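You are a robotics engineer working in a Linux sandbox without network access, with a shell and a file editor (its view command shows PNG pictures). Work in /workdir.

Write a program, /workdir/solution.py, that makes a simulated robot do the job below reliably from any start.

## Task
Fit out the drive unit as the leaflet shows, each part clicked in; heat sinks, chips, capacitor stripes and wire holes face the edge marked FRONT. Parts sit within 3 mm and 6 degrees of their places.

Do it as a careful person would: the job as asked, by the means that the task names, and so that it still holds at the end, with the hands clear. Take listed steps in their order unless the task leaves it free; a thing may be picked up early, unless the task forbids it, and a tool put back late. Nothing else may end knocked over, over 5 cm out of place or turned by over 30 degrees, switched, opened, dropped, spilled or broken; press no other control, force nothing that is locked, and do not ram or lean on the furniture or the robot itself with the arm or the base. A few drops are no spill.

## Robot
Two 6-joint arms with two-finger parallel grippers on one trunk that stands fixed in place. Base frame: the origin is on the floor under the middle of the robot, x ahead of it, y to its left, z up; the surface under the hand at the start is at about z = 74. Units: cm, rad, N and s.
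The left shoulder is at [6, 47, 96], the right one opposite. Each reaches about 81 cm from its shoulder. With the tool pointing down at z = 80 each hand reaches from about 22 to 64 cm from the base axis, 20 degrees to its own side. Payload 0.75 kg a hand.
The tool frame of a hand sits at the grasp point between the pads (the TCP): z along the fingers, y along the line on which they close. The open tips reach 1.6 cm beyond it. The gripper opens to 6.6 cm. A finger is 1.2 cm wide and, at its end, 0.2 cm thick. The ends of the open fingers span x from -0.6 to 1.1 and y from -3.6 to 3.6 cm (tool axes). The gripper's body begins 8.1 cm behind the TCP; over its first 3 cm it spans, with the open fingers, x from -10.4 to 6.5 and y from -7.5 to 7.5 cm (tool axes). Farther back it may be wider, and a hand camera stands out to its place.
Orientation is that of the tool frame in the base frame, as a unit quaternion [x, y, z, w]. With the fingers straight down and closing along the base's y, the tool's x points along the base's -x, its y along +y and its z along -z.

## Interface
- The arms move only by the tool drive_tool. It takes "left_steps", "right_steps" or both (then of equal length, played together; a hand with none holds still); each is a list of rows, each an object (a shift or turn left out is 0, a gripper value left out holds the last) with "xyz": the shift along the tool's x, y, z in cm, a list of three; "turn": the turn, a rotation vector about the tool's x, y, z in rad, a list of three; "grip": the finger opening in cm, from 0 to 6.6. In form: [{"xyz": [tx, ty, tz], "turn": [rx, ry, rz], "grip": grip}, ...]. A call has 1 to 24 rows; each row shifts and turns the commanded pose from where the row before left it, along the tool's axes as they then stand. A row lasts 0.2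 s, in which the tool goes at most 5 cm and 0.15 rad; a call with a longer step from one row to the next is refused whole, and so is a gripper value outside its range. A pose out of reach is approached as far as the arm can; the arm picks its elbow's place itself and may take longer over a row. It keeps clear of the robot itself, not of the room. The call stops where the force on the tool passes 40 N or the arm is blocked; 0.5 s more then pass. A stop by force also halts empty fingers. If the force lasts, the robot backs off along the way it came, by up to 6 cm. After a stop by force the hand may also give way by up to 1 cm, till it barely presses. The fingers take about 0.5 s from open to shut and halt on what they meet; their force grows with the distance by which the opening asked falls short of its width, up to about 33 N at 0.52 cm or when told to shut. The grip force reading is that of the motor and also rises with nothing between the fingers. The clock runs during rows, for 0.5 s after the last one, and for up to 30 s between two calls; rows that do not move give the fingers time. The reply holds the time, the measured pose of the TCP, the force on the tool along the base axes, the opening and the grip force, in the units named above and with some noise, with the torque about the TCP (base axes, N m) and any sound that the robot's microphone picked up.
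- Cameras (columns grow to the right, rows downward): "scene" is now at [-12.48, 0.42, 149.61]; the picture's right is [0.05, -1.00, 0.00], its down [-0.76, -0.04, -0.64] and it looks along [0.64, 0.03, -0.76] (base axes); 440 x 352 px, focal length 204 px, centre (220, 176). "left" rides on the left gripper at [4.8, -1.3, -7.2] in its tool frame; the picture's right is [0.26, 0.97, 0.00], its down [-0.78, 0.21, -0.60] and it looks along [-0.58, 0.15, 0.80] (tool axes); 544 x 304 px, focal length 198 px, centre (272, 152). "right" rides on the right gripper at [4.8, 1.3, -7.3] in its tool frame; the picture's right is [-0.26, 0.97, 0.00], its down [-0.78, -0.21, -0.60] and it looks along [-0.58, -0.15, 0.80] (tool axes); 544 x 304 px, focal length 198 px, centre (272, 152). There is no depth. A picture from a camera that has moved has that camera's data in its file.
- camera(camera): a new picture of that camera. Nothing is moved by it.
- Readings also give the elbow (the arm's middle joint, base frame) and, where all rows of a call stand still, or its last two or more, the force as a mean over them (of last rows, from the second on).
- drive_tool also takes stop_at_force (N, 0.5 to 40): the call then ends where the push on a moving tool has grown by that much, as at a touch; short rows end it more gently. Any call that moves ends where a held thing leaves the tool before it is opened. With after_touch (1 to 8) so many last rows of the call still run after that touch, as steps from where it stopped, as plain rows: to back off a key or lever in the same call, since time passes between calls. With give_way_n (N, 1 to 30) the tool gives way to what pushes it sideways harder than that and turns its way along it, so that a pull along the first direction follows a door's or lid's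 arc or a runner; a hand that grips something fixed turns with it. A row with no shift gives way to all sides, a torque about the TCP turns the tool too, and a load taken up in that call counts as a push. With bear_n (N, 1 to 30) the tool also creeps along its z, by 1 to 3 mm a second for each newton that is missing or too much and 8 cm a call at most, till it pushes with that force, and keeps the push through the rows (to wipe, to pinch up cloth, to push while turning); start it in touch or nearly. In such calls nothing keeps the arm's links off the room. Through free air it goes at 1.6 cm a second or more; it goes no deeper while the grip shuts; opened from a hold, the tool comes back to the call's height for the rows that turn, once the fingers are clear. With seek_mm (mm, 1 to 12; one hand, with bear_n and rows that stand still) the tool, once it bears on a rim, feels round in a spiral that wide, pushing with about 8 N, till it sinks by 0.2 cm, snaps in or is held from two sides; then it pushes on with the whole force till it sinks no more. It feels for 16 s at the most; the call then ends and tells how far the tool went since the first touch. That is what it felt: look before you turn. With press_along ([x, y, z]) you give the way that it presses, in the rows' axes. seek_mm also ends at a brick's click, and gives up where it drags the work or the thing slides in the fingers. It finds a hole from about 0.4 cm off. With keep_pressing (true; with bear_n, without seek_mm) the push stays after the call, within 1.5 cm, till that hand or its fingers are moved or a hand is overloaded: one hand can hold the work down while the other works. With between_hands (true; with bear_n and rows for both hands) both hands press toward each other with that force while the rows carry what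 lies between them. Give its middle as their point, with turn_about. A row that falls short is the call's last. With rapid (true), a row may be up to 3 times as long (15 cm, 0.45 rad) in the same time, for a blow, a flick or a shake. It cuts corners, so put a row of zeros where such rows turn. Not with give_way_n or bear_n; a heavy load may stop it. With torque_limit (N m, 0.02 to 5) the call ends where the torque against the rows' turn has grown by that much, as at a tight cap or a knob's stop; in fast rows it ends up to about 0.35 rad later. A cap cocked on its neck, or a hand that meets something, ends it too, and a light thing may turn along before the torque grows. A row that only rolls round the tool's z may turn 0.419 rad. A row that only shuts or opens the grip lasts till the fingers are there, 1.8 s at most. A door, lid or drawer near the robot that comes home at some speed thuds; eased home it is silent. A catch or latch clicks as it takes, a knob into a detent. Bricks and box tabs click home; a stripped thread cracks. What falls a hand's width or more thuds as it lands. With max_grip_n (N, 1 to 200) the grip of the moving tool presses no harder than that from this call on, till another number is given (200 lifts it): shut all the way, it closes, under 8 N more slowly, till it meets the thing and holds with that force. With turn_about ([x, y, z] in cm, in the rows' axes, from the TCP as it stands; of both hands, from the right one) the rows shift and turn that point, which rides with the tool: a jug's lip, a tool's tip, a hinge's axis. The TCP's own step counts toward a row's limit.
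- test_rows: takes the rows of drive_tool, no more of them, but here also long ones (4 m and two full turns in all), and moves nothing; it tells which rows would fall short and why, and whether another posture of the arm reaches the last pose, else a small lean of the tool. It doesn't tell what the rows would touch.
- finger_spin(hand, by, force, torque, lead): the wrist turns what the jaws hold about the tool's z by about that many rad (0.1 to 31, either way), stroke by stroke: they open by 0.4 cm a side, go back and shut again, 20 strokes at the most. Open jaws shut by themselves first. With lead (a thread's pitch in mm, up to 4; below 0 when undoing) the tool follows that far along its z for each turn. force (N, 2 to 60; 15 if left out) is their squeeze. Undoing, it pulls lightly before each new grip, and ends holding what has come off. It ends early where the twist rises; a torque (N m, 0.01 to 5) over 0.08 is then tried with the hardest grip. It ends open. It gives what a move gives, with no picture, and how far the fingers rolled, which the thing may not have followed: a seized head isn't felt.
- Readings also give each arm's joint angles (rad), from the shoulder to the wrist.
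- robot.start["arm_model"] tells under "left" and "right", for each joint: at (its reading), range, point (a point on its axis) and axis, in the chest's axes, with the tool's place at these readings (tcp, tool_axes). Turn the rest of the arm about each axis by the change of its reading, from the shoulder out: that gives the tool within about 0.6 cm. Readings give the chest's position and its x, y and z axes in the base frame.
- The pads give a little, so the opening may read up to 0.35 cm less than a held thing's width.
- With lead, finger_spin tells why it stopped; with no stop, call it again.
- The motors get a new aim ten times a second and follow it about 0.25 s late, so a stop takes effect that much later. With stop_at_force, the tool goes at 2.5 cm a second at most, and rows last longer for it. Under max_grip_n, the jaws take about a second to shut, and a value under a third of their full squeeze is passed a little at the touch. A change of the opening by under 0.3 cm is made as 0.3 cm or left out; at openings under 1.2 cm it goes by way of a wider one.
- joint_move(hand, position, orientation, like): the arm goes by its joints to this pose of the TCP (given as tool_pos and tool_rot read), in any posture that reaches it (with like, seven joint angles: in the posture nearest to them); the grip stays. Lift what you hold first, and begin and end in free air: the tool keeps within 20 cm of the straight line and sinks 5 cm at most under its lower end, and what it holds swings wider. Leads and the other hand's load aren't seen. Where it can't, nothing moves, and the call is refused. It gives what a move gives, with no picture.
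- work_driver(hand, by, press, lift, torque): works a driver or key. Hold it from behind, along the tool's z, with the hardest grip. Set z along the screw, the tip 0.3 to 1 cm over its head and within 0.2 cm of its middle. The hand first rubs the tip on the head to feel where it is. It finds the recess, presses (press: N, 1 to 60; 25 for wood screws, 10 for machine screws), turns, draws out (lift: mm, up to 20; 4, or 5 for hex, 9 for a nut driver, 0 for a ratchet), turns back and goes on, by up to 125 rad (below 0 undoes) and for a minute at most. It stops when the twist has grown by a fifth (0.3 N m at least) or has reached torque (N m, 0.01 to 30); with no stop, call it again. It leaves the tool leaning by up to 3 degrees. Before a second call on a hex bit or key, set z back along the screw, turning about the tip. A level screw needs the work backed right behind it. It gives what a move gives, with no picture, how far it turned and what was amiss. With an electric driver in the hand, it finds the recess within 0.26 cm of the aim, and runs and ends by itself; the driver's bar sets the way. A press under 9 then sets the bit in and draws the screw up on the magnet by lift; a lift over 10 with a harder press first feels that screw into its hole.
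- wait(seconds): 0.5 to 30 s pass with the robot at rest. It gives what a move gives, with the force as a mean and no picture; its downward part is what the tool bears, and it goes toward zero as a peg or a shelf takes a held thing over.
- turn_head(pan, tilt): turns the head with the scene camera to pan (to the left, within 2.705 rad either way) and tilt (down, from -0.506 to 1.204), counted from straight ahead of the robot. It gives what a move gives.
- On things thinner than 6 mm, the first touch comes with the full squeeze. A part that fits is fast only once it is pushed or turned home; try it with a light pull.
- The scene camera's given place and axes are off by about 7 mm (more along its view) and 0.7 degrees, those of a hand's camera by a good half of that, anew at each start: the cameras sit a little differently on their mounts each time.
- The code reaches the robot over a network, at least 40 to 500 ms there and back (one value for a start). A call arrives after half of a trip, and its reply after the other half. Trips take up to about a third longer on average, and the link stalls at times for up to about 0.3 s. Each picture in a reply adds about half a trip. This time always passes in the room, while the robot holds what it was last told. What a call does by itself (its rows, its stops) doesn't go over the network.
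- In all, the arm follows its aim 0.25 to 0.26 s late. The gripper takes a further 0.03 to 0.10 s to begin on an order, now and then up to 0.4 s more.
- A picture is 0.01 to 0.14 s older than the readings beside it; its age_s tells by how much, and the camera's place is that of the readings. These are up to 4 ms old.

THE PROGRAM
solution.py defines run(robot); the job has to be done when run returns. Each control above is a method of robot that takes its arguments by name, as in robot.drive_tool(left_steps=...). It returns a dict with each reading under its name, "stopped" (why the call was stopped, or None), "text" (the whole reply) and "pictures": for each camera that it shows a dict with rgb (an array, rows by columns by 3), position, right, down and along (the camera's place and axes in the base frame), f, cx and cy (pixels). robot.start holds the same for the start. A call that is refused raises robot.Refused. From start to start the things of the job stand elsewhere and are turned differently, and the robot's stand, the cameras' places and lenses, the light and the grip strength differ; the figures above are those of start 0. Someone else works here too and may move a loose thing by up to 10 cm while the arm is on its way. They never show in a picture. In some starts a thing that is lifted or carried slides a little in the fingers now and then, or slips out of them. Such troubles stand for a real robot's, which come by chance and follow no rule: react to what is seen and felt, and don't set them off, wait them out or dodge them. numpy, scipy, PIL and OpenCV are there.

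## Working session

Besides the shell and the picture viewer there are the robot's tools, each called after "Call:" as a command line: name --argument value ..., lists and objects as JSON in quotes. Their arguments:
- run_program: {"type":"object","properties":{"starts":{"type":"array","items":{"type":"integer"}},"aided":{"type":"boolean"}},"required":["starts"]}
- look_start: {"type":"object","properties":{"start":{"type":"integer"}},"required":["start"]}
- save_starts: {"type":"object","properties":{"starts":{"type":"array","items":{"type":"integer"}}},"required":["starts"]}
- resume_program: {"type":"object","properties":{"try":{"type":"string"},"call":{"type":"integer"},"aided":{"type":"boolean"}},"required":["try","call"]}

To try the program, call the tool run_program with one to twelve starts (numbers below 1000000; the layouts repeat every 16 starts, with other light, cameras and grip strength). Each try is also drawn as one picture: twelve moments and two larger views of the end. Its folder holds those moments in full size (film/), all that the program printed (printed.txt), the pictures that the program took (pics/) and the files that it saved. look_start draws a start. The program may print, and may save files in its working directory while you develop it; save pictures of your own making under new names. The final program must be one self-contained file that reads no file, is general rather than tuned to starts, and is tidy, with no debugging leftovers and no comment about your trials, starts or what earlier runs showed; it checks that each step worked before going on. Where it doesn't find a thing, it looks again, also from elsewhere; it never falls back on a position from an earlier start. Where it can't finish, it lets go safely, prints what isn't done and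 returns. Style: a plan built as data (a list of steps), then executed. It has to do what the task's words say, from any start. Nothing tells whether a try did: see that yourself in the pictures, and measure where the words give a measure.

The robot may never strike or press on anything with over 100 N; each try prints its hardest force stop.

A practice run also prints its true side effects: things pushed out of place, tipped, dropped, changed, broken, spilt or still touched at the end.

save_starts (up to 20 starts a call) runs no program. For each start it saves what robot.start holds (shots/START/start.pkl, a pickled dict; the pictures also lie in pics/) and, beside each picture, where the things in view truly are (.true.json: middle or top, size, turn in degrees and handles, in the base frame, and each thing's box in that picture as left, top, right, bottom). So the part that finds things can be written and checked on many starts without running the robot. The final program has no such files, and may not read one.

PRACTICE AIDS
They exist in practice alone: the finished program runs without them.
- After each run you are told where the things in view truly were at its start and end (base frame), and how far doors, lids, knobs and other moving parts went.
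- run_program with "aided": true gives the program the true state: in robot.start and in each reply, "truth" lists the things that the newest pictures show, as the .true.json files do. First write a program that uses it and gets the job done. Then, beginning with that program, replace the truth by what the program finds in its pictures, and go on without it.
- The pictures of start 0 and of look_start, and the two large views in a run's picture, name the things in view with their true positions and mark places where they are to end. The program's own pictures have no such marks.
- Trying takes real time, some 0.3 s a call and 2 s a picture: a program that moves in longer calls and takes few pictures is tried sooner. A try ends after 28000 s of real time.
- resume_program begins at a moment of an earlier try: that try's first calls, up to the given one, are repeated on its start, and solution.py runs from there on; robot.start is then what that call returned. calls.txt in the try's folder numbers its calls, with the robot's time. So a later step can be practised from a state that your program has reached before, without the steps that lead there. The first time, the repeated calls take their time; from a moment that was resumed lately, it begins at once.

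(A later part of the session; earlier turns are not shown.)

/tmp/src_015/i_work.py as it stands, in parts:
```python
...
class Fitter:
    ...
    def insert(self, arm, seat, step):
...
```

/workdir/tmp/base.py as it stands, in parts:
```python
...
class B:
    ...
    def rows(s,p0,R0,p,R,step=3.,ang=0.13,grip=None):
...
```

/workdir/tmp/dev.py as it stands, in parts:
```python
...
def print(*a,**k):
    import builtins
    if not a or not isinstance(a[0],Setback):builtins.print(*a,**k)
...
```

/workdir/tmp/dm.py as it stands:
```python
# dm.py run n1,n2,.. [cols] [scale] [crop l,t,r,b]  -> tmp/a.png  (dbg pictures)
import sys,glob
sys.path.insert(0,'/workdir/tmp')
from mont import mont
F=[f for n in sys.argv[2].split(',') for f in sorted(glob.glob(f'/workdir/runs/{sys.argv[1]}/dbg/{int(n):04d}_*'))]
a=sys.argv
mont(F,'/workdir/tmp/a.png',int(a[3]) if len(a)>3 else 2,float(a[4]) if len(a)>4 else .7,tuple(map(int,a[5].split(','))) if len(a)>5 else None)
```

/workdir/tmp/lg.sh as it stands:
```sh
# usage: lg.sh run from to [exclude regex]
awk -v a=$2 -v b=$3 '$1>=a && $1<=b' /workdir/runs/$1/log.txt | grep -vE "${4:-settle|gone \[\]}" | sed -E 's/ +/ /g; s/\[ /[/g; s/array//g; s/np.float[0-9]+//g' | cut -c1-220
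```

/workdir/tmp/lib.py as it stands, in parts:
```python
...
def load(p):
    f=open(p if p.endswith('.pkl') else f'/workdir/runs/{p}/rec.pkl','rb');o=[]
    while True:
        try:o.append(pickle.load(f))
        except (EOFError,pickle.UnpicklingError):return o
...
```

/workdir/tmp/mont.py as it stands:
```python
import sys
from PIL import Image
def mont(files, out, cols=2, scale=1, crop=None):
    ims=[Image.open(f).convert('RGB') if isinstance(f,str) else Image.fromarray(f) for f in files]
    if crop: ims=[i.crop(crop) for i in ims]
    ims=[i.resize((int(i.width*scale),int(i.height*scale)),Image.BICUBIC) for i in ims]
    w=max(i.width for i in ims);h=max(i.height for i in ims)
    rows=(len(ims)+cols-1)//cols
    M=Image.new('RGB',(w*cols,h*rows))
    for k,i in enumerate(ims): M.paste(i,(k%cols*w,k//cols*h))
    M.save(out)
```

View /workdir/tmp/a.png

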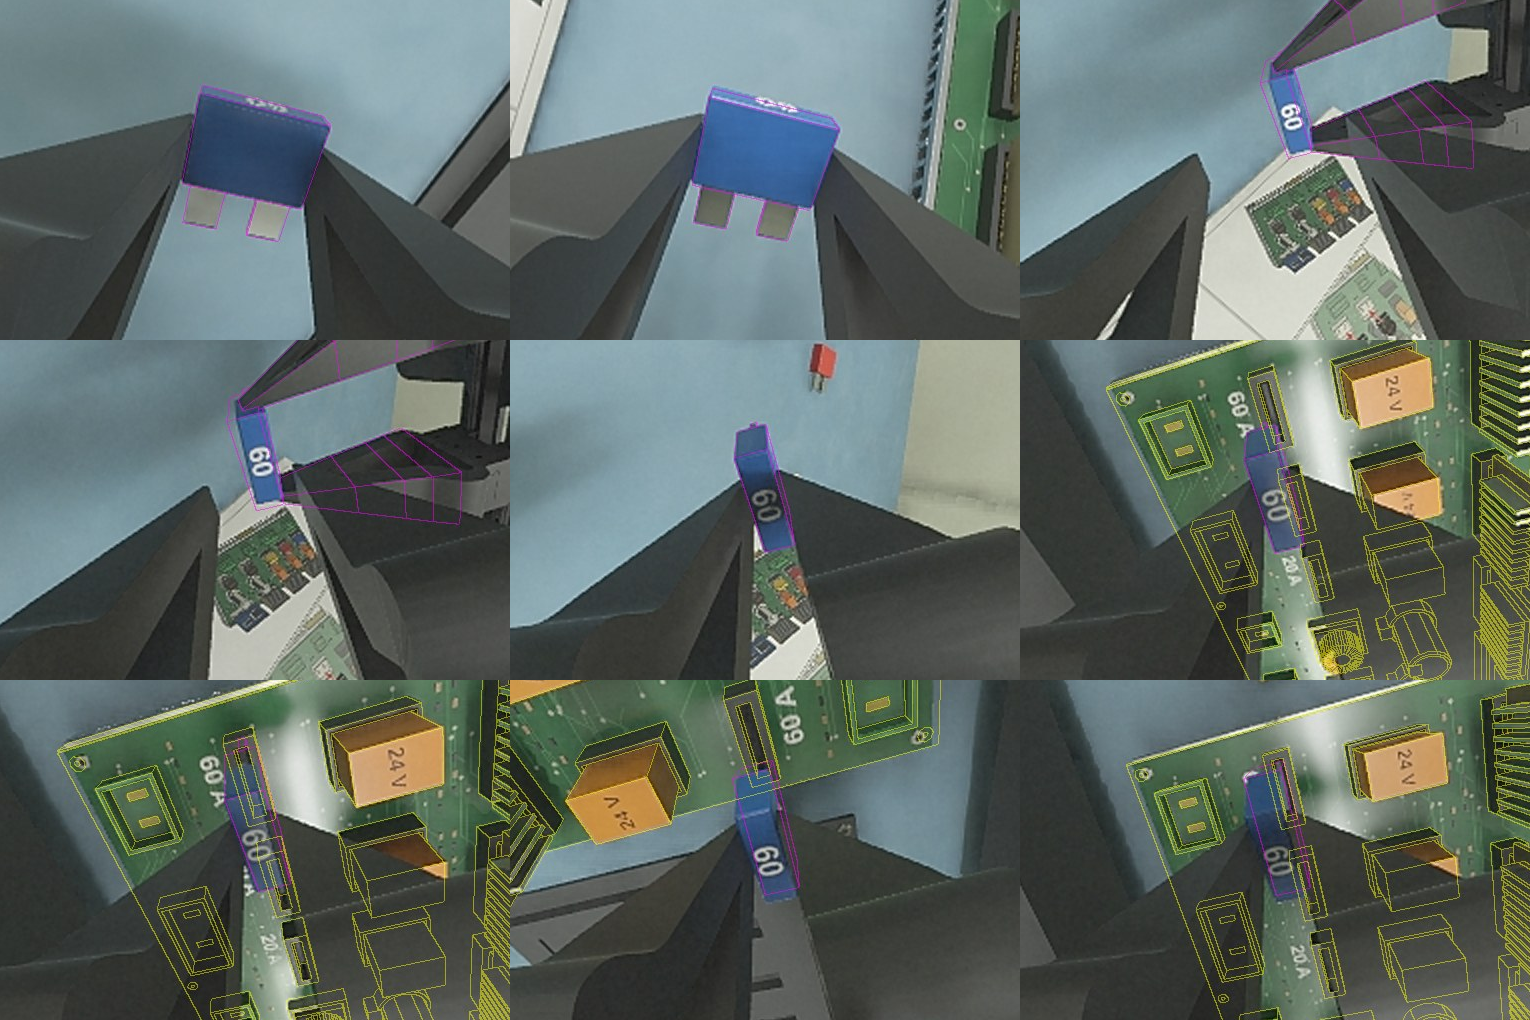

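```bash
cd /workdir && for s in 1 7 4 8 10 11; do echo == $s; grep -E "STEP|offered|shut|hold" runs/015_start$s/log.txt | sed -E 's/ +/ /g; s/\[ /[/g' | awk '/STEP/{name=$4$5;next} /offered/{printf "%s %s %s | ", $1, (o?"":substr(name,11,12)), substr($0,index($0,"offered")+8);o=1;next} /shut/&&o{printf "shut %s/%s ",$4,$5;next} /hold/&&o{print substr($0,index($0,"loose"));o=0}'; done | cut -c1-230
```

```text
== 1
473 'bluefuse', 0.62 [0.33 -0.02 -0.16 -2.32 2.61 -0.47] | 475  0.54 [0.06 0.03 0.01 -0.14 -0.07 -0.22] | shut 0.81/0.86 loose 0.55 306 [0.03 0.02 0.03 0.12 -2.35 -0.02]
518 'redfuse', 0.51 [0.73 0.36 -0.05 1.43 -2.18 0.02] | 520  0.43 [0.06 0.09 0.02 0.79 -0.18 -0.37] | shut 0.81/0.86 loose 0.58 252 [0.34 -0. -0.56 0.85 1.13 0.79]
561 'yellowfuse' 0.69 [0.23 0.27 0.15 1.29 -2.51 0.17] | 563  0.62 [-0.06 0.07 0. 0.71 0.06 -0.73] | shut 0.83/0.86 loose 0.81 660 [0.14 0.12 0.04 1.45 0.72 -0.64]
== 7
282 'relay',x=-1 0.8 [0.53 -0.68 0.21 0.24 1.61 1.56] | 284  0.76 [-0.13 -0.06 -0.01 0.21 0.01 0.23] | shut 1.71/1.8 loose 0.91 1748 [-0.03 0.06 -0.13 -0.19 1.11 -1.13]
447 'bluefuse', 0.63 [1.39 -0.28 -0.24 4.31 -4.39 -0.54] | 449  0.6 [0.14 0.02 0.04 0.63 0.09 -0.39] | shut 0.81/0.86 loose 0.72 599 [0.57 -0.18 -1.05 -2.07 -3.22 0.49]
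550 'bluefuse', 0.51 [-0.3 0.85 -0.32 -0.49 -0.35 0.35] | 552  0.52 [0.04 -0.1 -0.13 0.13 0.06 0.04] | shut 2.78/2.9 loose 0.61 1640 [-0.03 -0.13 -0.25 1.64 -0.22 0.84]
565 'bluefuse', 0.81 [-0.46 0.4 -0.61 0.07 -0.19 -0.63] | 567  0.44 [-0. -0.05 0.04 -0.35 0.17 -0.09] | shut 0.79/0.86 loose 0.69 599 [-0.08 -0.08 -0.06 -0.84 1.31 0.21]
627 'redfuse', 0.68 [0.9 -0.22 -0.5 3.46 -3.47 -0.53] | 629  0.61 [-0.01 -0.02 0.03 0.77 -0.83 -0.33] | shut 0.84/0.86 loose 0.72 942 [0.43 -0.08 -0.7 -0.46 -2.04 -0.14]
691 'yellowfuse' 0.66 [1.05 -0.12 -0.22 0.98 3.18 0.8 ] | 693  0.64 [0.03 0.04 -0.07 0.3 -0.12 0.03] | shut 0.81/0.86 loose 0.74 735 [0.43 0.06 -0.97 2.56 2.7 0.03]
== 4
159 'powercard', 0.78 [-0.34 0.05 0.04 0.01 0.37 -0.61] | 161  0.76 [0.06 0.02 0.01 0.23 0.06 0.17] | shut 1.1/1.24 loose 0.9 5469 [-0.04 0.02 0. 0.56 0.15 -0.32]
208 'controlcard 0.76 [-0.93 0.2 0.74 -0.09 -0.29 0.41] | 210  0.75 [0.54 -0. -0.29 -0. 0.13 0.09] | shut 0.4/0.52 loose 0.91 2413 [-0.04 -0.1 0.46 -1.11 0.41 -0.42]
490 'bluefuse', 0.62 [0.92 0.47 0.26 1.09 2.89 -0.08] | 492  0.6 [-0.19 -0.03 -0.12 0.26 -0.09 -0.2 ] | shut 0.0/0.86 loose 0.62 669 [-0.02 0.12 0.01 1.03 -0.22 -1.22]
502 'bluefuse', 0.7 [0.91 -0.33 -0.13 -2.36 0.86 0.41] | 504  0.67 [0.03 -0.04 -0.01 -0.13 0.02 0.43] | shut 0.8/0.86 loose 0.77 542 [-0.44 -0.02 -1.13 -0.11 -0.32 -0.76]
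612 'bluefuse', 0.5 [0.45 0.17 -0.35 -0.56 0.07 -1.41] | 614  0.4 [0.17 0.11 -0.2 0.12 -0.06 -0.14] | loose 0.25 42 [0.18 -0.1 -0.26 0.67 -7.18 0.79]
651 'redfuse', 0.58 [0.24 -0.04 0.13 0.34 2.11 0.01] | 653  0.48 [-0.13 -0.03 -0.08 -0.45 0.14 -0.39] | shut 0.78/0.86 loose 0.66 352 [-0.21 0.04 -0.5 -0.17 -0.78 -0.01]
700 'yellowfuse' 0.68 [0.5 0.37 0.02 0.41 1.71 -0.62] | 702  0.64 [0.26 0.12 -0.03 0.9 0.27 -0.22] | shut 0.8/0.86 loose 0.79 411 [0.3 0.12 -0.76 1.34 -0.66 -0.08]
== 8
119 'powercard', 0.79 [-0.01 0.1 -0.06 -0.97 -1.74 0.48] | 121  0.83 [-0.02 0.06 0.15 -0.44 -0.96 0.1 ] | shut 1.11/1.24 loose 0.85 2324 [0.01 -0.05 -0. 0.27 -0.95 0.57]
132 'powercard', 0.0 [0. 0. 0. 0. 0. 0.] | loose 0.64 821 [-0.17 -0.06 0.09 0.43 2.84 1.75]
137 'powercard', 0.0 [0. 0. 0. 0. 0. 0.] | loose 0.6 556 [-0.4 0.02 -0.23 -0.48 -4.07 -1.37]
142 'powercard', 0.0 [0. 0. 0. 0. 0. 0.] | loose 0.74 1740 [-0.15 -0.07 0.07 -0.24 0.38 0.64]
147 'powercard', 0.0 [0.06 -0.26 -0.07 0.06 0.01 0.03] | loose 0.84 1985 [-0.1 0.02 0.03 0.03 0.63 -0.52]
152 'powercard', 0.0 [0. 0. 0. 0. 0. 0.] | loose 0.86 2215 [0.21 0.08 -0.06 0.13 -1.98 -1.54]
245 'controlcard 0.77 [-0.28 -0.19 0.17 -0.25 2.84 -0.28] | 247  0.71 [-0.34 -0. -0.2 -0.14 -0.07 0.07] | shut 0.44/0.52 loose 0.69 983 [0.62 -0.06 0.32 -1.95 -18.82 1.23]
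607 'bluefuse', 0.29 [0.84 0.36 0.21 1.38 -0.11 -1.27] | loose 0.76 1343 [-0.01 -0.13 -0.1 2.64 0.28 -1.58]
612 'bluefuse', 0.56 [0.18 0.28 0.32 1.1 -0.88 0.5 ] | 614  0.46 [0.17 0.06 -0.11 0.7 0.07 -0.31] | shut 0.0/0.86 loose 0.85 1276 [-0.03 0.05 -0.14 7.61 0.6 -1.42]
627 'bluefuse', 0.46 [0.49 0.31 0.12 1.15 0.34 -0.01] | 629  0.49 [0.11 0.08 -0.07 0.6 -0.1 -0.44] | shut 0.81/0.86 loose 0.4 415 [0.25 0.11 -0.66 2.92 0.46 -0.04]
674 'redfuse', 0.42 [0.52 0.3 -0. 0.97 -0.02 -0.87] | 676  0.37 [-0.24 -0.05 -0.06 0.62 0.03 0.39] | loose 0.83 1962 [-0.04 -0.21 -0.1 3.66 0.49 -0.55]
682 'redfuse', 0.51 [0.7 -0.21 -0.05 -1.69 3.26 -1.46] | 684  0.47 [-0.17 0.03 -0.14 0.21 0.43 -0.53] | shut 0.85/0.86 loose 0.4 415 [0.07 0.09 -0.69 0.1 -8.24 0.81]
== 10
144 'powercard', 0.8 [-0.4 0.23 0.21 -0.64 1.24 -1.02] | 148  0.79 [-0.04 -0.01 0.09 -0.09 0.06 0.02] | shut 1.09/1.24 loose 0.93 5901 [-0.01 0.07 -0.03 0.7 0.44 -0.28]
190 'controlcard 0.73 [-0.32 -0.03 0.21 -0.17 -3.03 0.74] | 192  0.72 [-0.08 0.05 0.04 -0.05 -0.4 0.02] | shut 0.42/0.52 loose 0.86 1899 [0.15 -0.03 0.38 -0.86 -0.46 -0.89]
286 'controlcard 0.0 [0. 0. 0. 0. 0. 0.] | loose 0.89 2269 [0. -0.02 -0.15 0.26 -1.66 -0.1 ]
292 'controlcard 0.0 [0. 0. 0. 0. 0. 0.] | loose 0.87 1678 [0.23 0.02 -0.39 0.52 -3.82 0.21]
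297 'controlcard 0.92 [0.51 0.1 -0.33 -0.04 0.49 -0.83] | 299  0.84 [-0.03 0.01 -0. -0.08 -0.01 -0.05] | shut 0.42/0.52 loose 0.87 627 [1.01 -0.08 -0.08 -0.06 -5.04 0.14]
313 'controlcard 0.82 [0.05 -0.06 0.04 -0.76 -3.92 -0.08] | 315  0.79 [0.12 0.01 -0.04 -0.28 -0.32 0.04] | shut 0.45/0.52 loose 0.81 1224 [0.04 0.05 0.11 -0.12 -0.92 -0.48]
== 11
272 'controlcard 0.67 [0.43 0.21 0.46 0.26 1.26 0.83] | 274  0.54 [0.23 0.05 0.19 0.03 -0.5 -0.16] | shut 0.42/0.52 loose 0.69 1175 [0.08 -0.15 0.09 -2.9 -4.45 0.17]
285 'controlcard 0.75 [1.45 0.06 0.01 1.33 -4.09 0.13] | 287  0.72 [0.14 0.05 0.2 0.07 0.15 -0.01] | shut 0.43/0.52 loose 0.82 1541 [1.01 0.05 1.3 0.16 -1.87 0. ]
669 'bluefuse', 0.59 [0.83 0.27 0.11 2.91 -4.35 -1.53] | 671  0.59 [0.01 -0. 0.1 0.52 -0.3 0.27] | shut 0.82/0.86 loose 0.77 487 [0.42 -0.12 -0.8 -1.26 -1.15 -0.15]
716 'redfuse', 0.49 [0.84 0.49 0.07 -0.38 -0.69 -1.21] | 718  0.45 [-0.15 0.02 -0.02 0.51 -0.05 -0.09] | shut 0.8/0.86 loose 0.57 212 [0.34 -0.03 -0.65 -0.14 1.38 0.48]
757 'yellowfuse' 0.75 [0.28 0.15 0.13 -1.56 2.31 1.32] | 760  0.68 [-0. -0.02 0.01 0.06 0.39 0.2 ] | shut 0.83/0.86 loose 0.79 842 [-0.17 0.02 -0.1 -0.45 0.41 0.51]
```

```bash
cd /workdir && python3 tmp/dm.py 015_start8 132,137,607,676 2 0.7
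```

```text
(no output)
```

View /workdir/tmp/a.png

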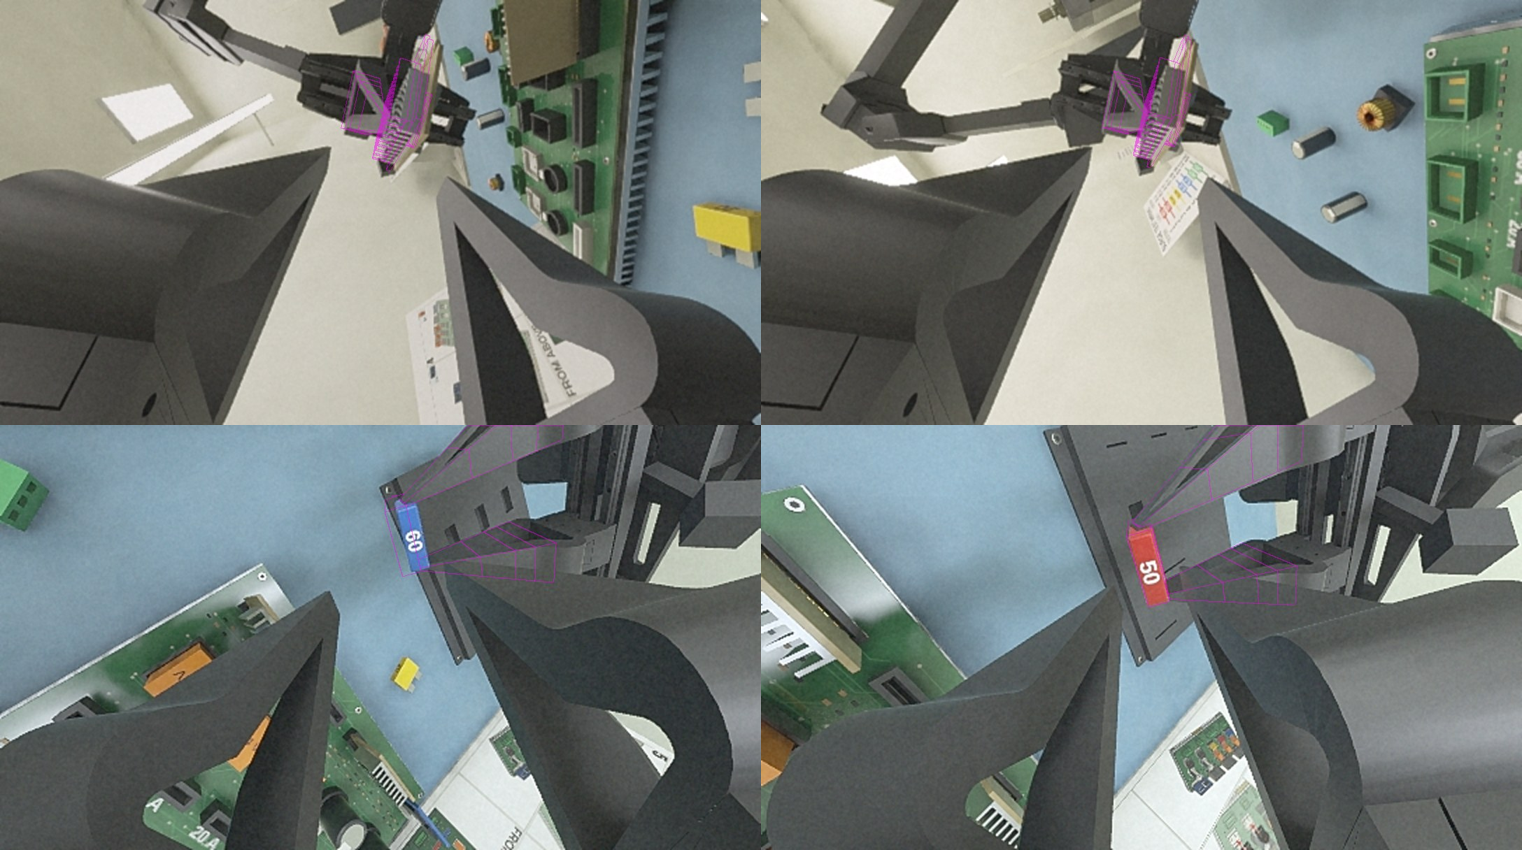

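```bash
cd /workdir && sh tmp/lg.sh 015_start10 630 680 "gone \[\]| press | board | tray "; echo; sh tmp/lg.sh 015_start7 660 690 "gone \[\]| press | board | tray "; echo;  sh tmp/lg.sh 015_start4 440 464 "gone \[\]| press | tray "; sh tmp/lg.sh 015_start8 104 119 "gone \[\]| press | tray "
```

```text
631 1012 SEEN choke True [-0. -0.02 0.08 0.01 0.29 0.71] lean 21.51 [('true', ([0.09, -0.11, 0.1 ]), 2.0, 0)]
633 1015 STEP Step(part='blue fuse', x=-11.0, y=-2.5) cpu 54.91
633 1015 plan 1 5.95 pick 0.1 skew 0.0 left close[-1. 0. 0.] along[0. -0.97 0.26] tip[0. 0. 2.2]
636 1024 wanted None
636 1024 blob [32.73 38.45 75.5 ] ('blue fuse', ([33.27, 38.66, 74.38]), 'up', ([-0., 1., -0.]), 0.94, 4.3, 1)
636 1024 SETBACK the blue fuse is not where it was
637 1026 look at [30.08 32.63 74.43] 0
639 1028 blob [33.88 41.09 75.5 ] ('blue fuse', ([34.48, 40.89, 74.32]), 'up', ([-0., 1., -0.]), 0.93, 3.0, 1)
639 1028 plan 2 10.1 pick 0.12 skew 0.0 left close[0. 0. -1.] along[0. -1. 0.] tip[0.8 -0.2 1.6]
641 1036 wanted None
641 1036 SETBACK the blue fuse is not where it was
642 1039 look at [33.27 38.66 74.43] 0
644 1040 plan 1 5.02 pick 0.94 skew 0.0 left close[1. 0. 0.] along[0. -0.87 -0.5 ] tip[0. 0. 2.3]
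647 1052 wanted ('blue fuse', 0.55, 1.1, ([0.26, 0.74, 0.36, -3.63, 3.63, -89.85]), 1)
647 1052 cost 0.94 inf sunk 0.28
647 1052 plan 1 8.46 pick 5.09 skew 0.0 left close[0. 1. 0.] along[0.87 0. -0.5 ] tip[0.4 0. 2.2]
649 1056 wanted None
649 1056 SETBACK the blue fuse is not where it was
650 1059 look at [33.7 40.59 75.45] 0
652 1061 blob [34.26 40.71 75.5 ] ('blue fuse', ([34.22, 40.76, 74.34]), 'up', ([0., 1., -0.]), 0.94, 4.2, 1)
652 1061 plan 1 6.09 pick 0.91 skew 0.0 left close[1. 0. 0.] along[0. -0.87 -0.5 ] tip[0. 0. 2.3]
654 1067 wanted ('blue fuse', 0.9, 0.9, ([-0.11, -0.22, 0.04, -0.22, 0.1 , -0.1 ]), 1)
654 1067 blob [33.74 41.35 75.5 ] None
654 1067 cost 0.91 0.94 sunk 0.22
655 1070 settle [0.2 -0.32 -0.44] [-0.31 0.31 0.21]
656 1071 settle [0.13 -0.04 0.13] [-0.26 0.45 0.12]
656 1071 settle [0.59 -0.41 -2.09] [-0.26 0.45 0.12]
657 1073 settle [-0. -0.12 -0.25] [-0.08 -0.09 -0.94]
658 1074 << ['stopped in row 1 (left hand): the force on the tool passed its limit at 52 N (the readings are from after the stop); the commanded pose is now the measured one']
658 1074 SETBACK stopped in row 1 (left hand): the force on the tool passed its limit at 52 N (the readings are from after the stop); the commanded pose is now the measured one
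659 1076 plan 1 6.44 pick 0.17 skew 0.0 left close[-1. 0. 0.] along[0. -0.92 0.38] tip[0. 0. 2.2]
662 1086 wanted ('blue fuse', 0.9, 1.6, ([0.09, -0.31, -0.21, 0.74, 0.21, 0.34]), 1)
662 1086 blob [33.91 40.83 75.5 ] None
662 1086 cost 0.17 0.16 sunk 0.35
663 1089 settle [-0.25 -0.04 -0.25] [0.08 0.42 0.27]
664 1090 settle [0.06 -0.09 -0.27] [-0.2 -0.58 0.02]
664 1090 settle [-0.28 0.19 -2.52] [-0.2 -0.58 0.02]
665 1092 settle [-0.09 0.09 -0.3 ] [0.36 0.01 -0.36]
666 1093 settle [-0.09 0.09 -0.29] [0.29 0.16 -0.37]
667 1094 settle [-0.11 0.07 -0.28] [0.18 0.19 -0.39]
668 1095 settle [-0.11 0.06 -0.27] [0.24 0.31 -0.49]
670 1097 << ['stopped in row 1 (left hand): the force on the tool passed its limit at 46 N (the readings are from after the stop); the commanded pose is now the measured one']
670 1097 SETBACK stopped in row 1 (left hand): the force on the tool passed its limit at 46 N (the readings are from after the stop); the commanded pose is now the measured one
671 1099 plan 1 5.66 pick 0.85 skew 0.0 left close[1. 0. 0.] along[0. -0.87 -0.5 ] tip[0. 0. 2.3]
674 1109 wanted None
674 1109 blob [32.97 41.03 75.5 ] None
674 1109 SETBACK the blue fuse is not where it was
676 1117 STEP Step(part='red fuse', x=-6.2, y=-2.5) cpu 75.84
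676 1117 look at [34.35 40.66 74.45] 0
678 1119 blob [33.81 40.65 75.5 ] ('blue fuse', ([34.29, 40.62, 74.47]), 'up', ([0., 1., -0.]), 0.85, 4.3, 1)
678 1119 plan 0 3.8 pick 0.82 skew 0.0 left close[-1. 0. 0.] along[0. -0.79 -0.61] tip[0. 0. 2.3]
680 1123 wanted ('red fuse', 0.74, 3.6, ([-0.22, -0.16, -0.51, 0.11, 0.42, -0.34]), 1)
680 1123 cost 0.82 0.83 sunk 0.15

661 1187 wanted ('yellow fuse', 0.88, 1.2, ([-0.08, -0.9 , 0.15, 1.38, 0.31, 0.38]), 2)
661 1187 blob [22.5 19.09 75.9 ] None
661 1187 make sure yellow fuse [1.0, 0.88]
663 1190 wanted ('yellow fuse', 0.95, 3.1, ([0.4 , -0.96, 0.04, -0.9 , -0.45, -0.49]), 1)
663 1190 plan 1 5.96 pick 1.82 skew 0.0 left close[-1. 0. 0.] along[0. -0.97 0.26] tip[0. -0.2 2.3]
665 1197 wanted ('yellow fuse', 0.91, 1.9, ([0.08, -0.93, -0.05, 0.55, 0.2 , 0.05]), 2)
665 1197 blob [22.5 19.12 75.9 ] None
665 1197 blob [28.35 10.27 75.5 ] ('capacitor', ([29.28, 10.52, 74.39]), 'up', ([-0.9 , -0.44, 0.1 ]), 0.57, 1.1, 1)
665 1197 cost 1.82 1.42 sunk 0.95
666 1201 settle [-0.17 0.05 -0.3 ] [-0.11 -0.21 0.24]
667 1202 settle [-0.01 -0.08 -0.21] [0.12 -0.3 0.25]
667 1202 settle [-0.32 0.14 -2.48] [0.12 -0.3 0.25]
668 1205 settle [-0.04 0.21 -0.56] [-0.07 -0.05 0.18]
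669 1206 settle [-0.04 0.23 -0.53] [-0.2 0.05 0.17]
670 1207 settle [-0.04 0.23 -0.52] [-0.2 0.05 0.17]
671 1208 settle [-0.05 0.24 -0.51] [-0.33 0.03 0.26]
673 1211 << ['stopped in row 1 (left hand): the force on the tool passed its limit at 43 N (the readings are from after the stop); the commanded pose is now the measured one']
673 1211 SETBACK stopped in row 1 (left hand): the force on the tool passed its limit at 43 N (the readings are from after the stop); the commanded pose is now the measured one
674 1214 plan 1 6.22 pick 1.33 skew 0.0 left close[-1. 0. 0.] along[0. -0.97 0.26] tip[0. 0. 2.2]
676 1217 wanted ('yellow fuse', 0.88, 1.4, ([0.4 , -0.91, -0.04, 0.47, -1.23, 0.73]), 2)
676 1217 blob [22.56 19.07 75.9 ] None
676 1217 cost 1.33 1.93 sunk 1.0
677 1221 settle [0.03 0.03 -0.42] [-0.31 0.08 -0.05]
677 1221 settle [-0.27 0.24 -2.69] [-0.31 0.08 -0.05]
678 1223 settle [-0.11 0.1 -0.33] [-0.14 -0.01 -0.01]
679 1224 settle [-0.11 0.12 -0.32] [-0.27 0.09 -0.02]
680 1225 settle [-0.11 0.12 -0.32] [-0.27 0.09 -0.02]
681 1226 settle [-0.1 0.13 -0.32] [-0.27 0.1 -0.02]
683 1229 shut 2.81 2.9 [0.11 -0.35 0.06 0.07 -0.07 0.45]
687 1235 hold 2.79 firm 0.65 1070 [-0.06 0.03 0.2 -4.35 0.35 -0.5 ] loose 0.64 1016 [-0.07 -0.08 0.22 -7.6 0.66 -1.45]
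687 1235 move 1 3.28 98
687 1235 meeting 0.83 [43.32 7.46 84.59]
689 1241 hold 2.79 firm 0.74 2298 [0. 0.03 0. -0.05 -0.09 -0.06] loose 0.74 2291 [0. 0.04 0. -0.16 -0.11 -0.68]

447 618 << ['heard: snap']
449 619 SEEN choke True [0.04 0.02 0.07 -0.06 0.09 -0.11] lean 0.22 [('true', ([0.07, -0.24, 0.1 ]), -1.0, 0)]
451 622 STEP Step(part='choke', x=10.3, y=-2.4) cpu 42.79
451 622 plan 1 7.49 pick 6.35 skew -18.0 right close[-1. 0. 0.] along[0. 0.5 -0.87] tip[0. 0.2 1.3]
453 628 board 0.55 4.82 [0.1 -0.04 0.09 -0.46 -0.25 -0.07]
453 628 wanted ('choke', 0.69, 3.0, ([0.06, -0.03, -0.05, -0.17, 0.45, 0.25]), 1)
453 628 cost 1.21 inf sunk 0.06
453 628 plan 1 7.95 pick 6.06 skew 18.0 right close[0.7 -0.7 0. ] along[0.27 0.27 -0.92] tip[0.1 0.1 1.3]
456 637 board 0.65 7.33 [-0.02 0.01 0. -0.01 0.49 -0.29]
456 637 wanted ('choke', 0.8, 2.9, ([-0.07, -0.04, -0.37, -0.54, -0.47, 0.47]), 1)
456 637 cost 0.92 0.8 sunk 0.37
457 640 settle [0.21 0.18 0.14] [-0.31 0.66 -0.26]
458 640 settle [0.14 0.16 0.37] [-0.18 0.46 -0.31]
459 641 settle [0.12 0.33 -1.98] [0.22 -0.23 -0.14]
460 643 settle [-0.17 -0.13 -0.46] [0.41 -0.38 0.06]
461 644 settle [-0.18 -0. -0.17] [0.29 -0.18 0.04]
462 645 settle [-0.03 0. -0.01] [-0.01 0.06 0.07]
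463 646 shut 0.0 2.7 [0.07 -0.02 0.17 0.14 -0.37 -0.03]
464 646 SETBACK the fingers missed the choke
104 152 settle [0.01 0.01 0.16] [0.08 0.01 0.26]
106 154 shut 1.11 1.24 [0.03 -0.01 -0.12 -0.1 0.01 -0.32]
109 157 hold 1.11 firm 0.84 3053 [0.15 0.02 -0.03 -0.35 -0.78 -0.28] loose 0.84 3053 [0.16 0.03 -0.03 -0.35 -0.82 -0.31]
109 157 move 2 8.65 927
109 157 meeting 1.62 [29.26 -18.92 91.72]
111 164 hold 1.11 firm 0.79 3846 [0.11 0.04 -0.04 0.24 -0.32 -0.14] loose 0.78 3843 [0.14 0.05 -0.04 0.27 -0.4 -0.21]
112 167 << ["right hand out of reach, approached as far as the arm can: row 8 (row 8: the arm would meet the robot's body; short by 1.1 cm and 0.017 rad)"]
113 168 << ["stopped in row 2 (right hand): the force on the tool changed by as much as was asked; the commanded pose now lies on the row's line, as far along as the tool got"]
113 168 SETBACK the right arm fell short
113 168 move 2 9.1 923
113 168 meeting 1.38 [22.1 -17.5 90.63]
117 181 hold 1.11 firm 0.88 3354 [-0.03 0. -0.02 0.02 0.09 0.19] loose 0.88 3334 [-0.03 0. -0.03 0.03 0.12 0.24]
119 185 offered 0.79 [-0.01 0.1 -0.06 -0.97 -1.74 0.48]
```

```bash
cd /workdir && python3 - <<'E'
import sys,glob
sys.path.insert(0,'tmp')
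from mont import mont
g=lambda s,n:glob.glob(f'runs/015_start{s}/dbg/{n:04d}_*')
print([f[-13:] for f in sorted(glob.glob('runs/015_start10/dbg/06[3-7]*'))],[f[-13:] for f in sorted(glob.glob('runs/015_start7/dbg/06[5-8]*'))])
mont(g(10,636)+g(10,641)+g(10,654)+g(7,666)+g(4,456)+g(4,467),'tmp/a.png',2,.7)
E
```

```text
['0636_read.jpg', '0639_read.jpg', '0641_read.jpg', '0644_read.jpg', '0647_read.jpg', '0649_read.jpg', '0652_read.jpg', '0654_read.jpg', '0662_read.jpg', '0674_read.jpg', '0678_read.jpg'] ['0661_read.jpg', '0663_read.jpg', '0665_read.jpg', '0676_read.jpg', '0687_hold.jpg', '0689_hold.jpg']
```

View /workdir/tmp/a.png

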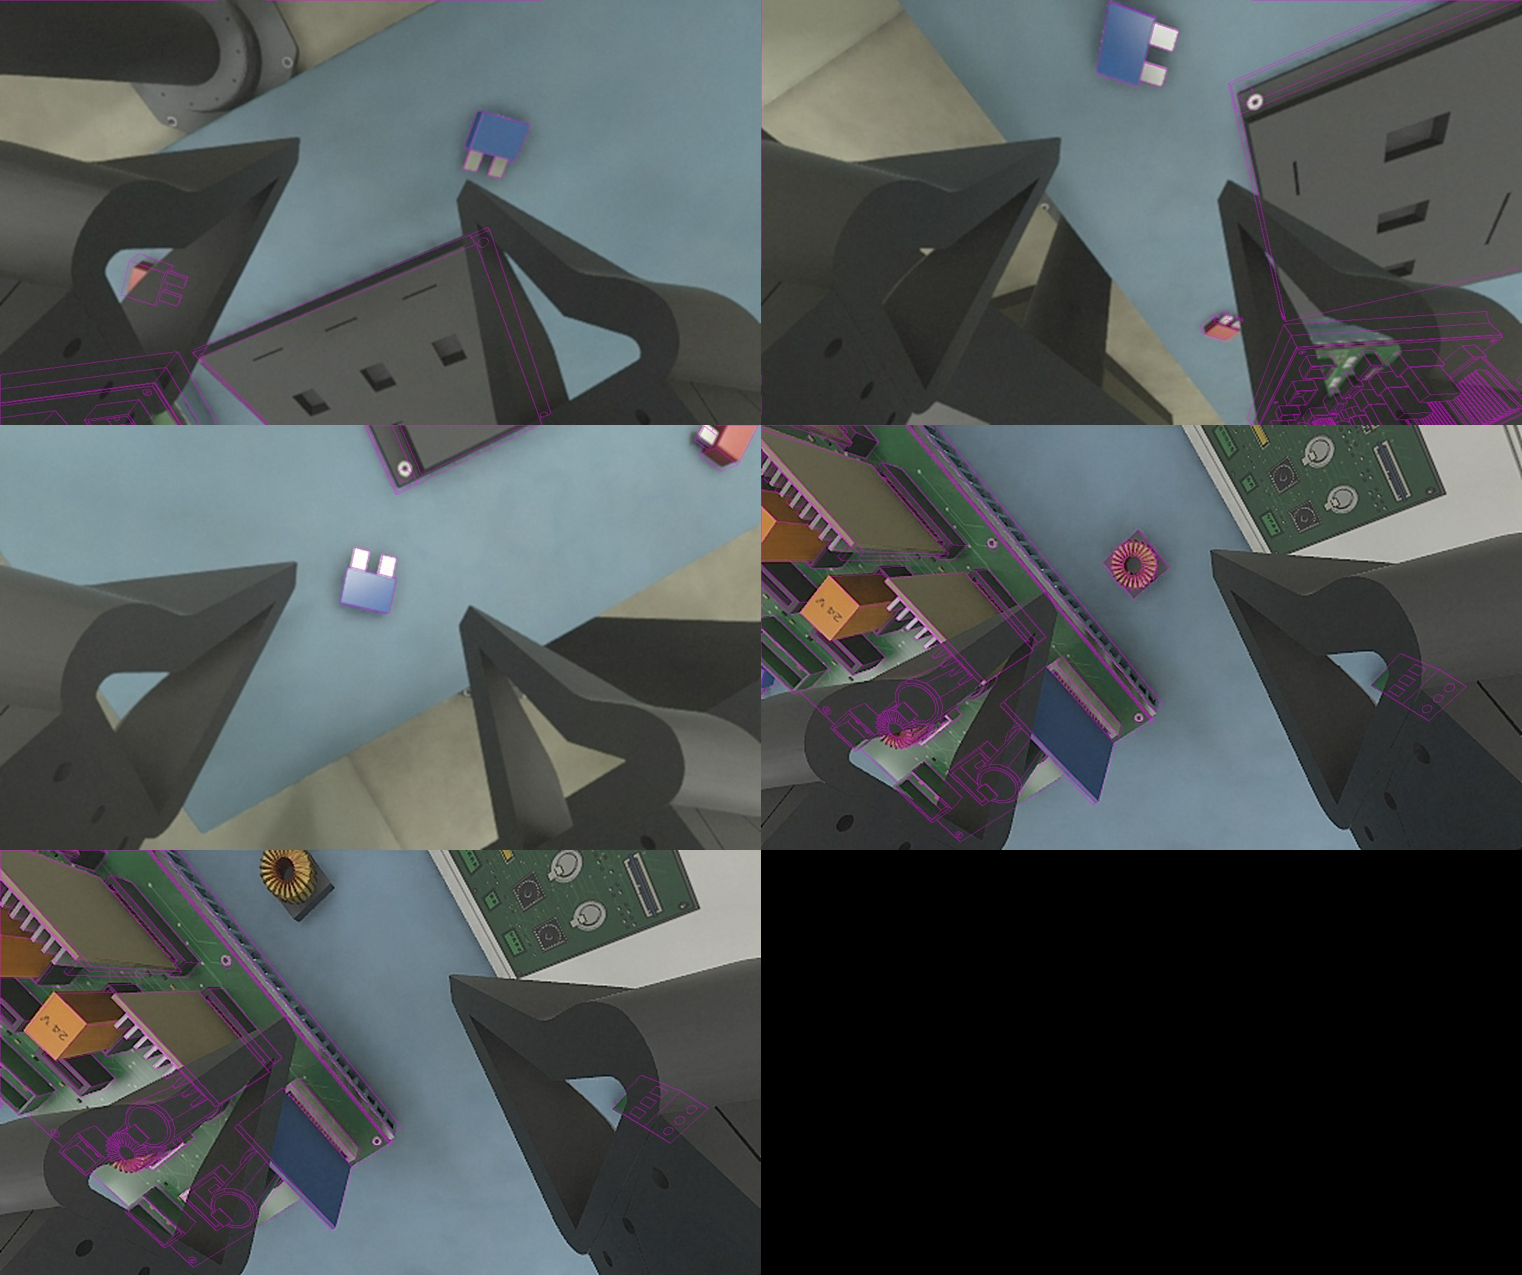

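```bash
cd /workdir && cat > tmp/fz.py <<'E'
# fz.py run from to : readings
import sys,pickle,numpy as np
np.set_printoptions(precision=2,suppress=True,linewidth=200)
f=open(f'/workdir/runs/{sys.argv[1]}/rec.pkl','rb');i=0
while i<=int(sys.argv[3]):
    n,k,r=pickle.load(f)
    if i>=int(sys.argv[2]) and n=='drive_tool':
        h='left' if 'left_steps' in k else 'right';rows=k[h+'_steps']
        print(i,h[0],len(rows),np.sum([x['xyz'] for x in rows],0),rows[0].get('grip',''),'pos',r[h+'_tool_pos'],'F',r[h+'_contact_force'],'M',r[h+'_moment'],'gap',r[h+'_finger_gap'],r[h+'_grip_force'])
    i+=1
E
python3 tmp/fz.py 015_start10 655 671; python3 tmp/fz.py 015_start7 666 686; python3 tmp/fz.py 015_start7 435 441;python3 tmp/fz.py 015_start4 479 484; grep -h "cost.*sunk" -B3 runs/015_*/log.txt | grep -E "wanted|sunk" | sed -E "s/.*wanted \('([^']*)'.*/\1/; s/.*sunk /:/" | tr '\n' ' ' | sed -E 's/ :/:/g' | grep -oE "[a-z0-9-]+:[-0-9.]+" | sort | awk -F: '{a[$1]=a[$1]" "$2} END{for(k in a)print k,a[k]}'
```

```text
655 l 6 [-1.5  -0.2   3.04] 4.5 pos [31.95, 42.32, 77.93] F [-4.2, -0.1, 3.3] M [0.19, 0.11, 0.01] gap 4.48 0.0
656 l 3 [0.08 0.09 0.55]  pos [32.03, 42.04, 77.38] F [-4.5, -0.1, 3.9] M [0.14, 0.07, 0.03] gap 4.48 0.0
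657 l 6 [-0.46 -0.08  2.15]  pos [32.64, 41.74, 75.57] F [-18.0, 8.6, 30.3] M [-0.31, 0.75, -0.54] gap 4.56 2.8
658 l 1 [-0.13 -0.02  0.21]  pos [32.59, 41.73, 75.56] F [-5.0, 3.1, 8.8] M [-0.45, 0.13, -0.18] gap 4.51 1.6
659 l 9 [ 2.48 -0.54 -8.41]  pos [30.77, 43.24, 83.42] F [2.4, -0.9, -4.6] M [0.13, -0.08, 0.12] gap 4.48 0.1
660 l 24 [2.8  4.03 1.01] 6.4 pos [33.94, 40.4, 84.62] F [-7.0, 2.4, 0.2] M [-0.11, -0.15, 0.07] gap 6.38 0.2
661 l 5 [-2.14  0.67  2.82]  pos [34.8, 40.37, 81.32] F [-6.2, 2.9, 2.9] M [0.03, 0.18, 0.07] gap 6.38 0.1
663 l 6 [-0.86 -0.08  3.48] 4.5 pos [35.02, 40.52, 77.92] F [0.9, -1.5, 3.5] M [0.13, 0.15, 0.02] gap 4.48 0.1
664 l 1 [ 0.2  -0.33 -0.04]  pos [34.73, 40.56, 77.92] F [-0.3, 1.3, 2.5] M [-0.06, -0.22, -0.04] gap 4.48 0.1
665 l 6 [-0.73  0.1   2.43]  pos [34.53, 40.63, 75.71] F [4.0, -2.8, 13.6] M [-0.18, 0.46, 0.12] gap 4.48 0.1
666 l 1 [0.03 0.06 0.33]  pos [34.53, 40.64, 75.71] F [-3.1, -1.1, 16.2] M [-0.24, 0.22, 0.02] gap 4.48 0.3
667 l 1 [0.   0.01 0.32]  pos [34.55, 40.66, 75.7] F [-2.1, -2.5, 25.2] M [-0.28, 0.57, 0.08] gap 4.51 1.0
668 l 1 [ 0.01 -0.02  0.31]  pos [34.55, 40.67, 75.69] F [-6.1, -1.0, 29.5] M [-0.55, 0.33, 0.05] gap 4.54 1.7
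669 l 1 [ 0.01 -0.03  0.3 ]  pos [34.56, 40.68, 75.68] F [-4.4, -3.4, 35.5] M [-0.43, 0.79, 0.14] gap 4.54 1.7
670 l 1 [0. 0. 0.] 0.0 pos [34.59, 40.73, 75.71] F [3.7, 0.0, 6.5] M [-0.07, 0.17, 0.0] gap 3.47 0.0
671 l 9 [ 1.41  0.15 -9.09]  pos [35.44, 39.7, 83.69] F [-0.6, 0.6, -5.1] M [-0.04, -0.19, -0.04] gap 3.5 0.0
666 l 6 [-0.93  0.11  4.45] 3.5999999999999996 pos [28.5, 11.89, 78.94] F [1.2, -1.8, 2.2] M [0.15, 0.11, -0.05] gap 3.59 0.1
667 l 1 [0.33 0.1  0.05]  pos [28.35, 12.01, 78.84] F [1.4, -1.3, 1.4] M [-0.09, -0.11, 0.01] gap 3.59 0.0
668 l 6 [-0.54 -0.35  2.44]  pos [28.1, 11.94, 76.91] F [2.1, -1.0, 12.5] M [0.45, 0.15, -0.08] gap 3.63 1.5
669 l 1 [-0.37  0.2   0.53]  pos [28.1, 11.92, 76.89] F [2.0, -3.2, 20.4] M [0.61, 0.12, -0.08] gap 3.67 2.4
670 l 1 [-0.18  0.14  0.55]  pos [28.1, 11.92, 76.88] F [-3.6, 3.8, 23.1] M [0.42, -0.05, -0.09] gap 3.69 3.0
671 l 1 [-0.16  0.13  0.54]  pos [28.11, 11.91, 76.87] F [-5.1, 3.2, 29.3] M [0.61, 0.1, -0.13] gap 3.7 3.3
672 l 1 [-0.15  0.14  0.53]  pos [28.1, 11.9, 76.83] F [-9.3, 7.4, 34.9] M [0.62, -0.09, -0.09] gap 3.7 3.6
673 l 1 [0. 0. 0.] 0.0 pos [28.08, 12.04, 76.96] F [0.1, -1.4, -0.6] M [0.02, -0.03, 0.01] gap 3.12 0.0
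674 l 9 [ 1.46  0.37 -8.9 ]  pos [29.04, 11.48, 84.56] F [-1.1, 0.1, -4.2] M [-0.2, -0.1, 0.04] gap 3.12 0.0
675 l 2 [-0.32  0.11  2.92] 6.4 pos [29.04, 11.54, 83.54] F [2.2, -2.7, 2.1] M [0.09, 0.14, 0.0] gap 6.42 0.0
677 l 6 [-0.69 -0.38  4.37] 3.5999999999999996 pos [28.38, 11.77, 79.29] F [1.4, -0.9, 2.2] M [0.12, 0.12, 0.02] gap 3.62 0.1
678 l 6 [-0.59 -0.17  2.66]  pos [28.27, 11.89, 76.91] F [1.6, -1.6, 14.4] M [0.33, 0.04, -0.03] gap 3.65 1.3
679 l 1 [-0.02  0.05  0.36]  pos [28.27, 11.88, 76.9] F [3.0, -4.1, 20.2] M [0.59, 0.14, -0.14] gap 3.67 1.3
680 l 1 [-0.02  0.07  0.35]  pos [28.27, 11.88, 76.9] F [0.1, 1.4, 21.1] M [0.49, 0.02, -0.14] gap 3.67 1.6
681 l 1 [-0.02  0.07  0.35]  pos [28.26, 11.87, 76.9] F [-1.8, 4.3, 22.4] M [0.26, -0.09, 0.0] gap 3.67 1.8
682 l 1 [-0.04  0.08  0.35]  pos [28.26, 11.88, 76.89] F [-2.4, 5.1, 23.8] M [0.27, -0.18, 0.0] gap 3.66 0.7
683 l 1 [0. 0. 0.] 0.0 pos [28.21, 12.01, 76.94] F [-3.9, 6.7, 26.8] M [0.58, 0.11, -0.09] gap 2.81 32.2
684 l 4 [ 0.54 -0.02 -2.65]  pos [27.99, 12.03, 76.98] F [4.4, -4.6, -2.4] M [-0.17, -0.16, 0.0] gap 2.79 31.7
685 l 4 [-0.    0.28 -1.28]  pos [28.02, 12.4, 77.48] F [4.0, -7.0, -4.6] M [-0.14, -0.09, 0.01] gap 2.79 32.2
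686 l 7 [ 1.44  0.29 -5.59]  pos [28.13, 12.18, 82.98] F [-1.1, 0.5, -4.3] M [-0.14, -0.14, -0.02] gap 2.79 32.0
435 l 1 [ 0.01 -0.31  0.01]  pos [36.05, 45.7, 78.26] F [0.3, -0.4, 3.1] M [-0.04, -0.05, 0.02] gap 4.5 0.1
436 l 6 [0.55 0.09 2.42]  pos [36.53, 45.85, 75.84] F [-5.6, 0.1, 3.9] M [-0.02, 0.17, 0.08] gap 4.5 0.0
437 l 1 [-0.26 -0.17 -0.  ]  pos [36.47, 45.96, 75.77] F [-3.9, 1.0, 2.0] M [-0.04, -0.13, -0.03] gap 4.5 0.1
438 l 1 [-0.18  0.14 -0.01]  pos [36.31, 45.99, 75.75] F [-4.3, 0.5, 0.8] M [0.01, -0.17, -0.04] gap 4.5 0.1
439 l 1 [0. 0. 0.] 0.0 pos [36.33, 45.84, 75.77] F [-2.5, 0.6, 2.3] M [-0.03, -0.01, 0.03] gap 2.78 31.8
440 l 4 [ 0.92  0.26 -2.16]  pos [36.37, 45.95, 77.1] F [-0.5, 0.5, -6.9] M [-0.02, -0.19, -0.02] gap 2.78 32.6
441 l 7 [ 0.53  0.4  -4.68]  pos [36.05, 45.66, 81.71] F [-1.6, -0.9, -5.9] M [0.04, -0.19, -0.04] gap 2.78 32.4
479 r 6 [-0.69 -0.43  3.27] 4.5 pos [31.72, -2.0, 78.47] F [-2.4, -5.5, 2.3] M [-0.23, 0.03, 0.01] gap 4.48 0.2
480 r 6 [-0.17  0.38  2.77]  pos [32.09, -2.1, 75.69] F [-5.3, -6.8, 3.7] M [-0.2, 0.04, -0.07] gap 4.48 0.1
481 r 1 [-0.12 -0.25 -0.03]  pos [32.14, -2.02, 75.7] F [-3.0, -7.7, 3.6] M [-0.22, 0.13, -0.07] gap 4.5 0.2
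482 r 1 [0. 0. 0.] 0.0 pos [32.15, -1.83, 75.72] F [-2.2, -3.3, 2.4] M [-0.04, 0.06, -0.06] gap 2.78 32.9
483 r 4 [ 0.98 -0.51 -2.77]  pos [32.05, -1.88, 76.63] F [2.1, 2.6, -4.8] M [0.17, -0.12, 0.07] gap 2.78 33.1
484 r 7 [ 1.18 -0.26 -4.93]  pos [31.96, -1.94, 81.55] F [-0.5, -2.0, -4.8] M [0.17, -0.09, 0.04] gap 2.78 33.2
relay  -0.0 -0.01 -0.01 -0.01 -0.04 -0.09 -0.2 -0.24 0.01 0.05 0.06 0.07 0.08 0.09 0.11 0.15 0.16 0.17 0.38
choke  -0.01 -0.02 -0.06 -0.16 0.0 0.01 0.06 0.1 0.1 0.2 0.21 0.22 0.37
capacitor  -0.0 -0.01 -0.05 -0.06 -0.06 -0.11 0.01 0.09 0.1 0.14 0.17 0.17 0.24 0.27
block  -0.01 -0.08 -0.08 -0.08 -0.09 -0.09 -0.11 -0.12 -0.15 -0.15 -0.17 -0.19 -0.2 -0.21 -0.22 -0.31 0.01 0.01 0.02 0.02 0.1 0.12 0.2 0.26
card  -0.03 -0.03 -0.05 -0.16 -0.19 -0.19 -0.2 -0.23 0.03 0.06 0.08 0.12 0.13 0.14 0.16 0.18 0.19 0.25 0.26 0.29 0.44 0.44 0.45 0.62
fuse  -0.08 0.06 0.11 0.15 0.19 0.22 0.24 0.25 0.27 0.27 0.28 0.35 0.39 0.4 0.5 0.53 0.59 0.65 0.75 1.0
26  0.36
```

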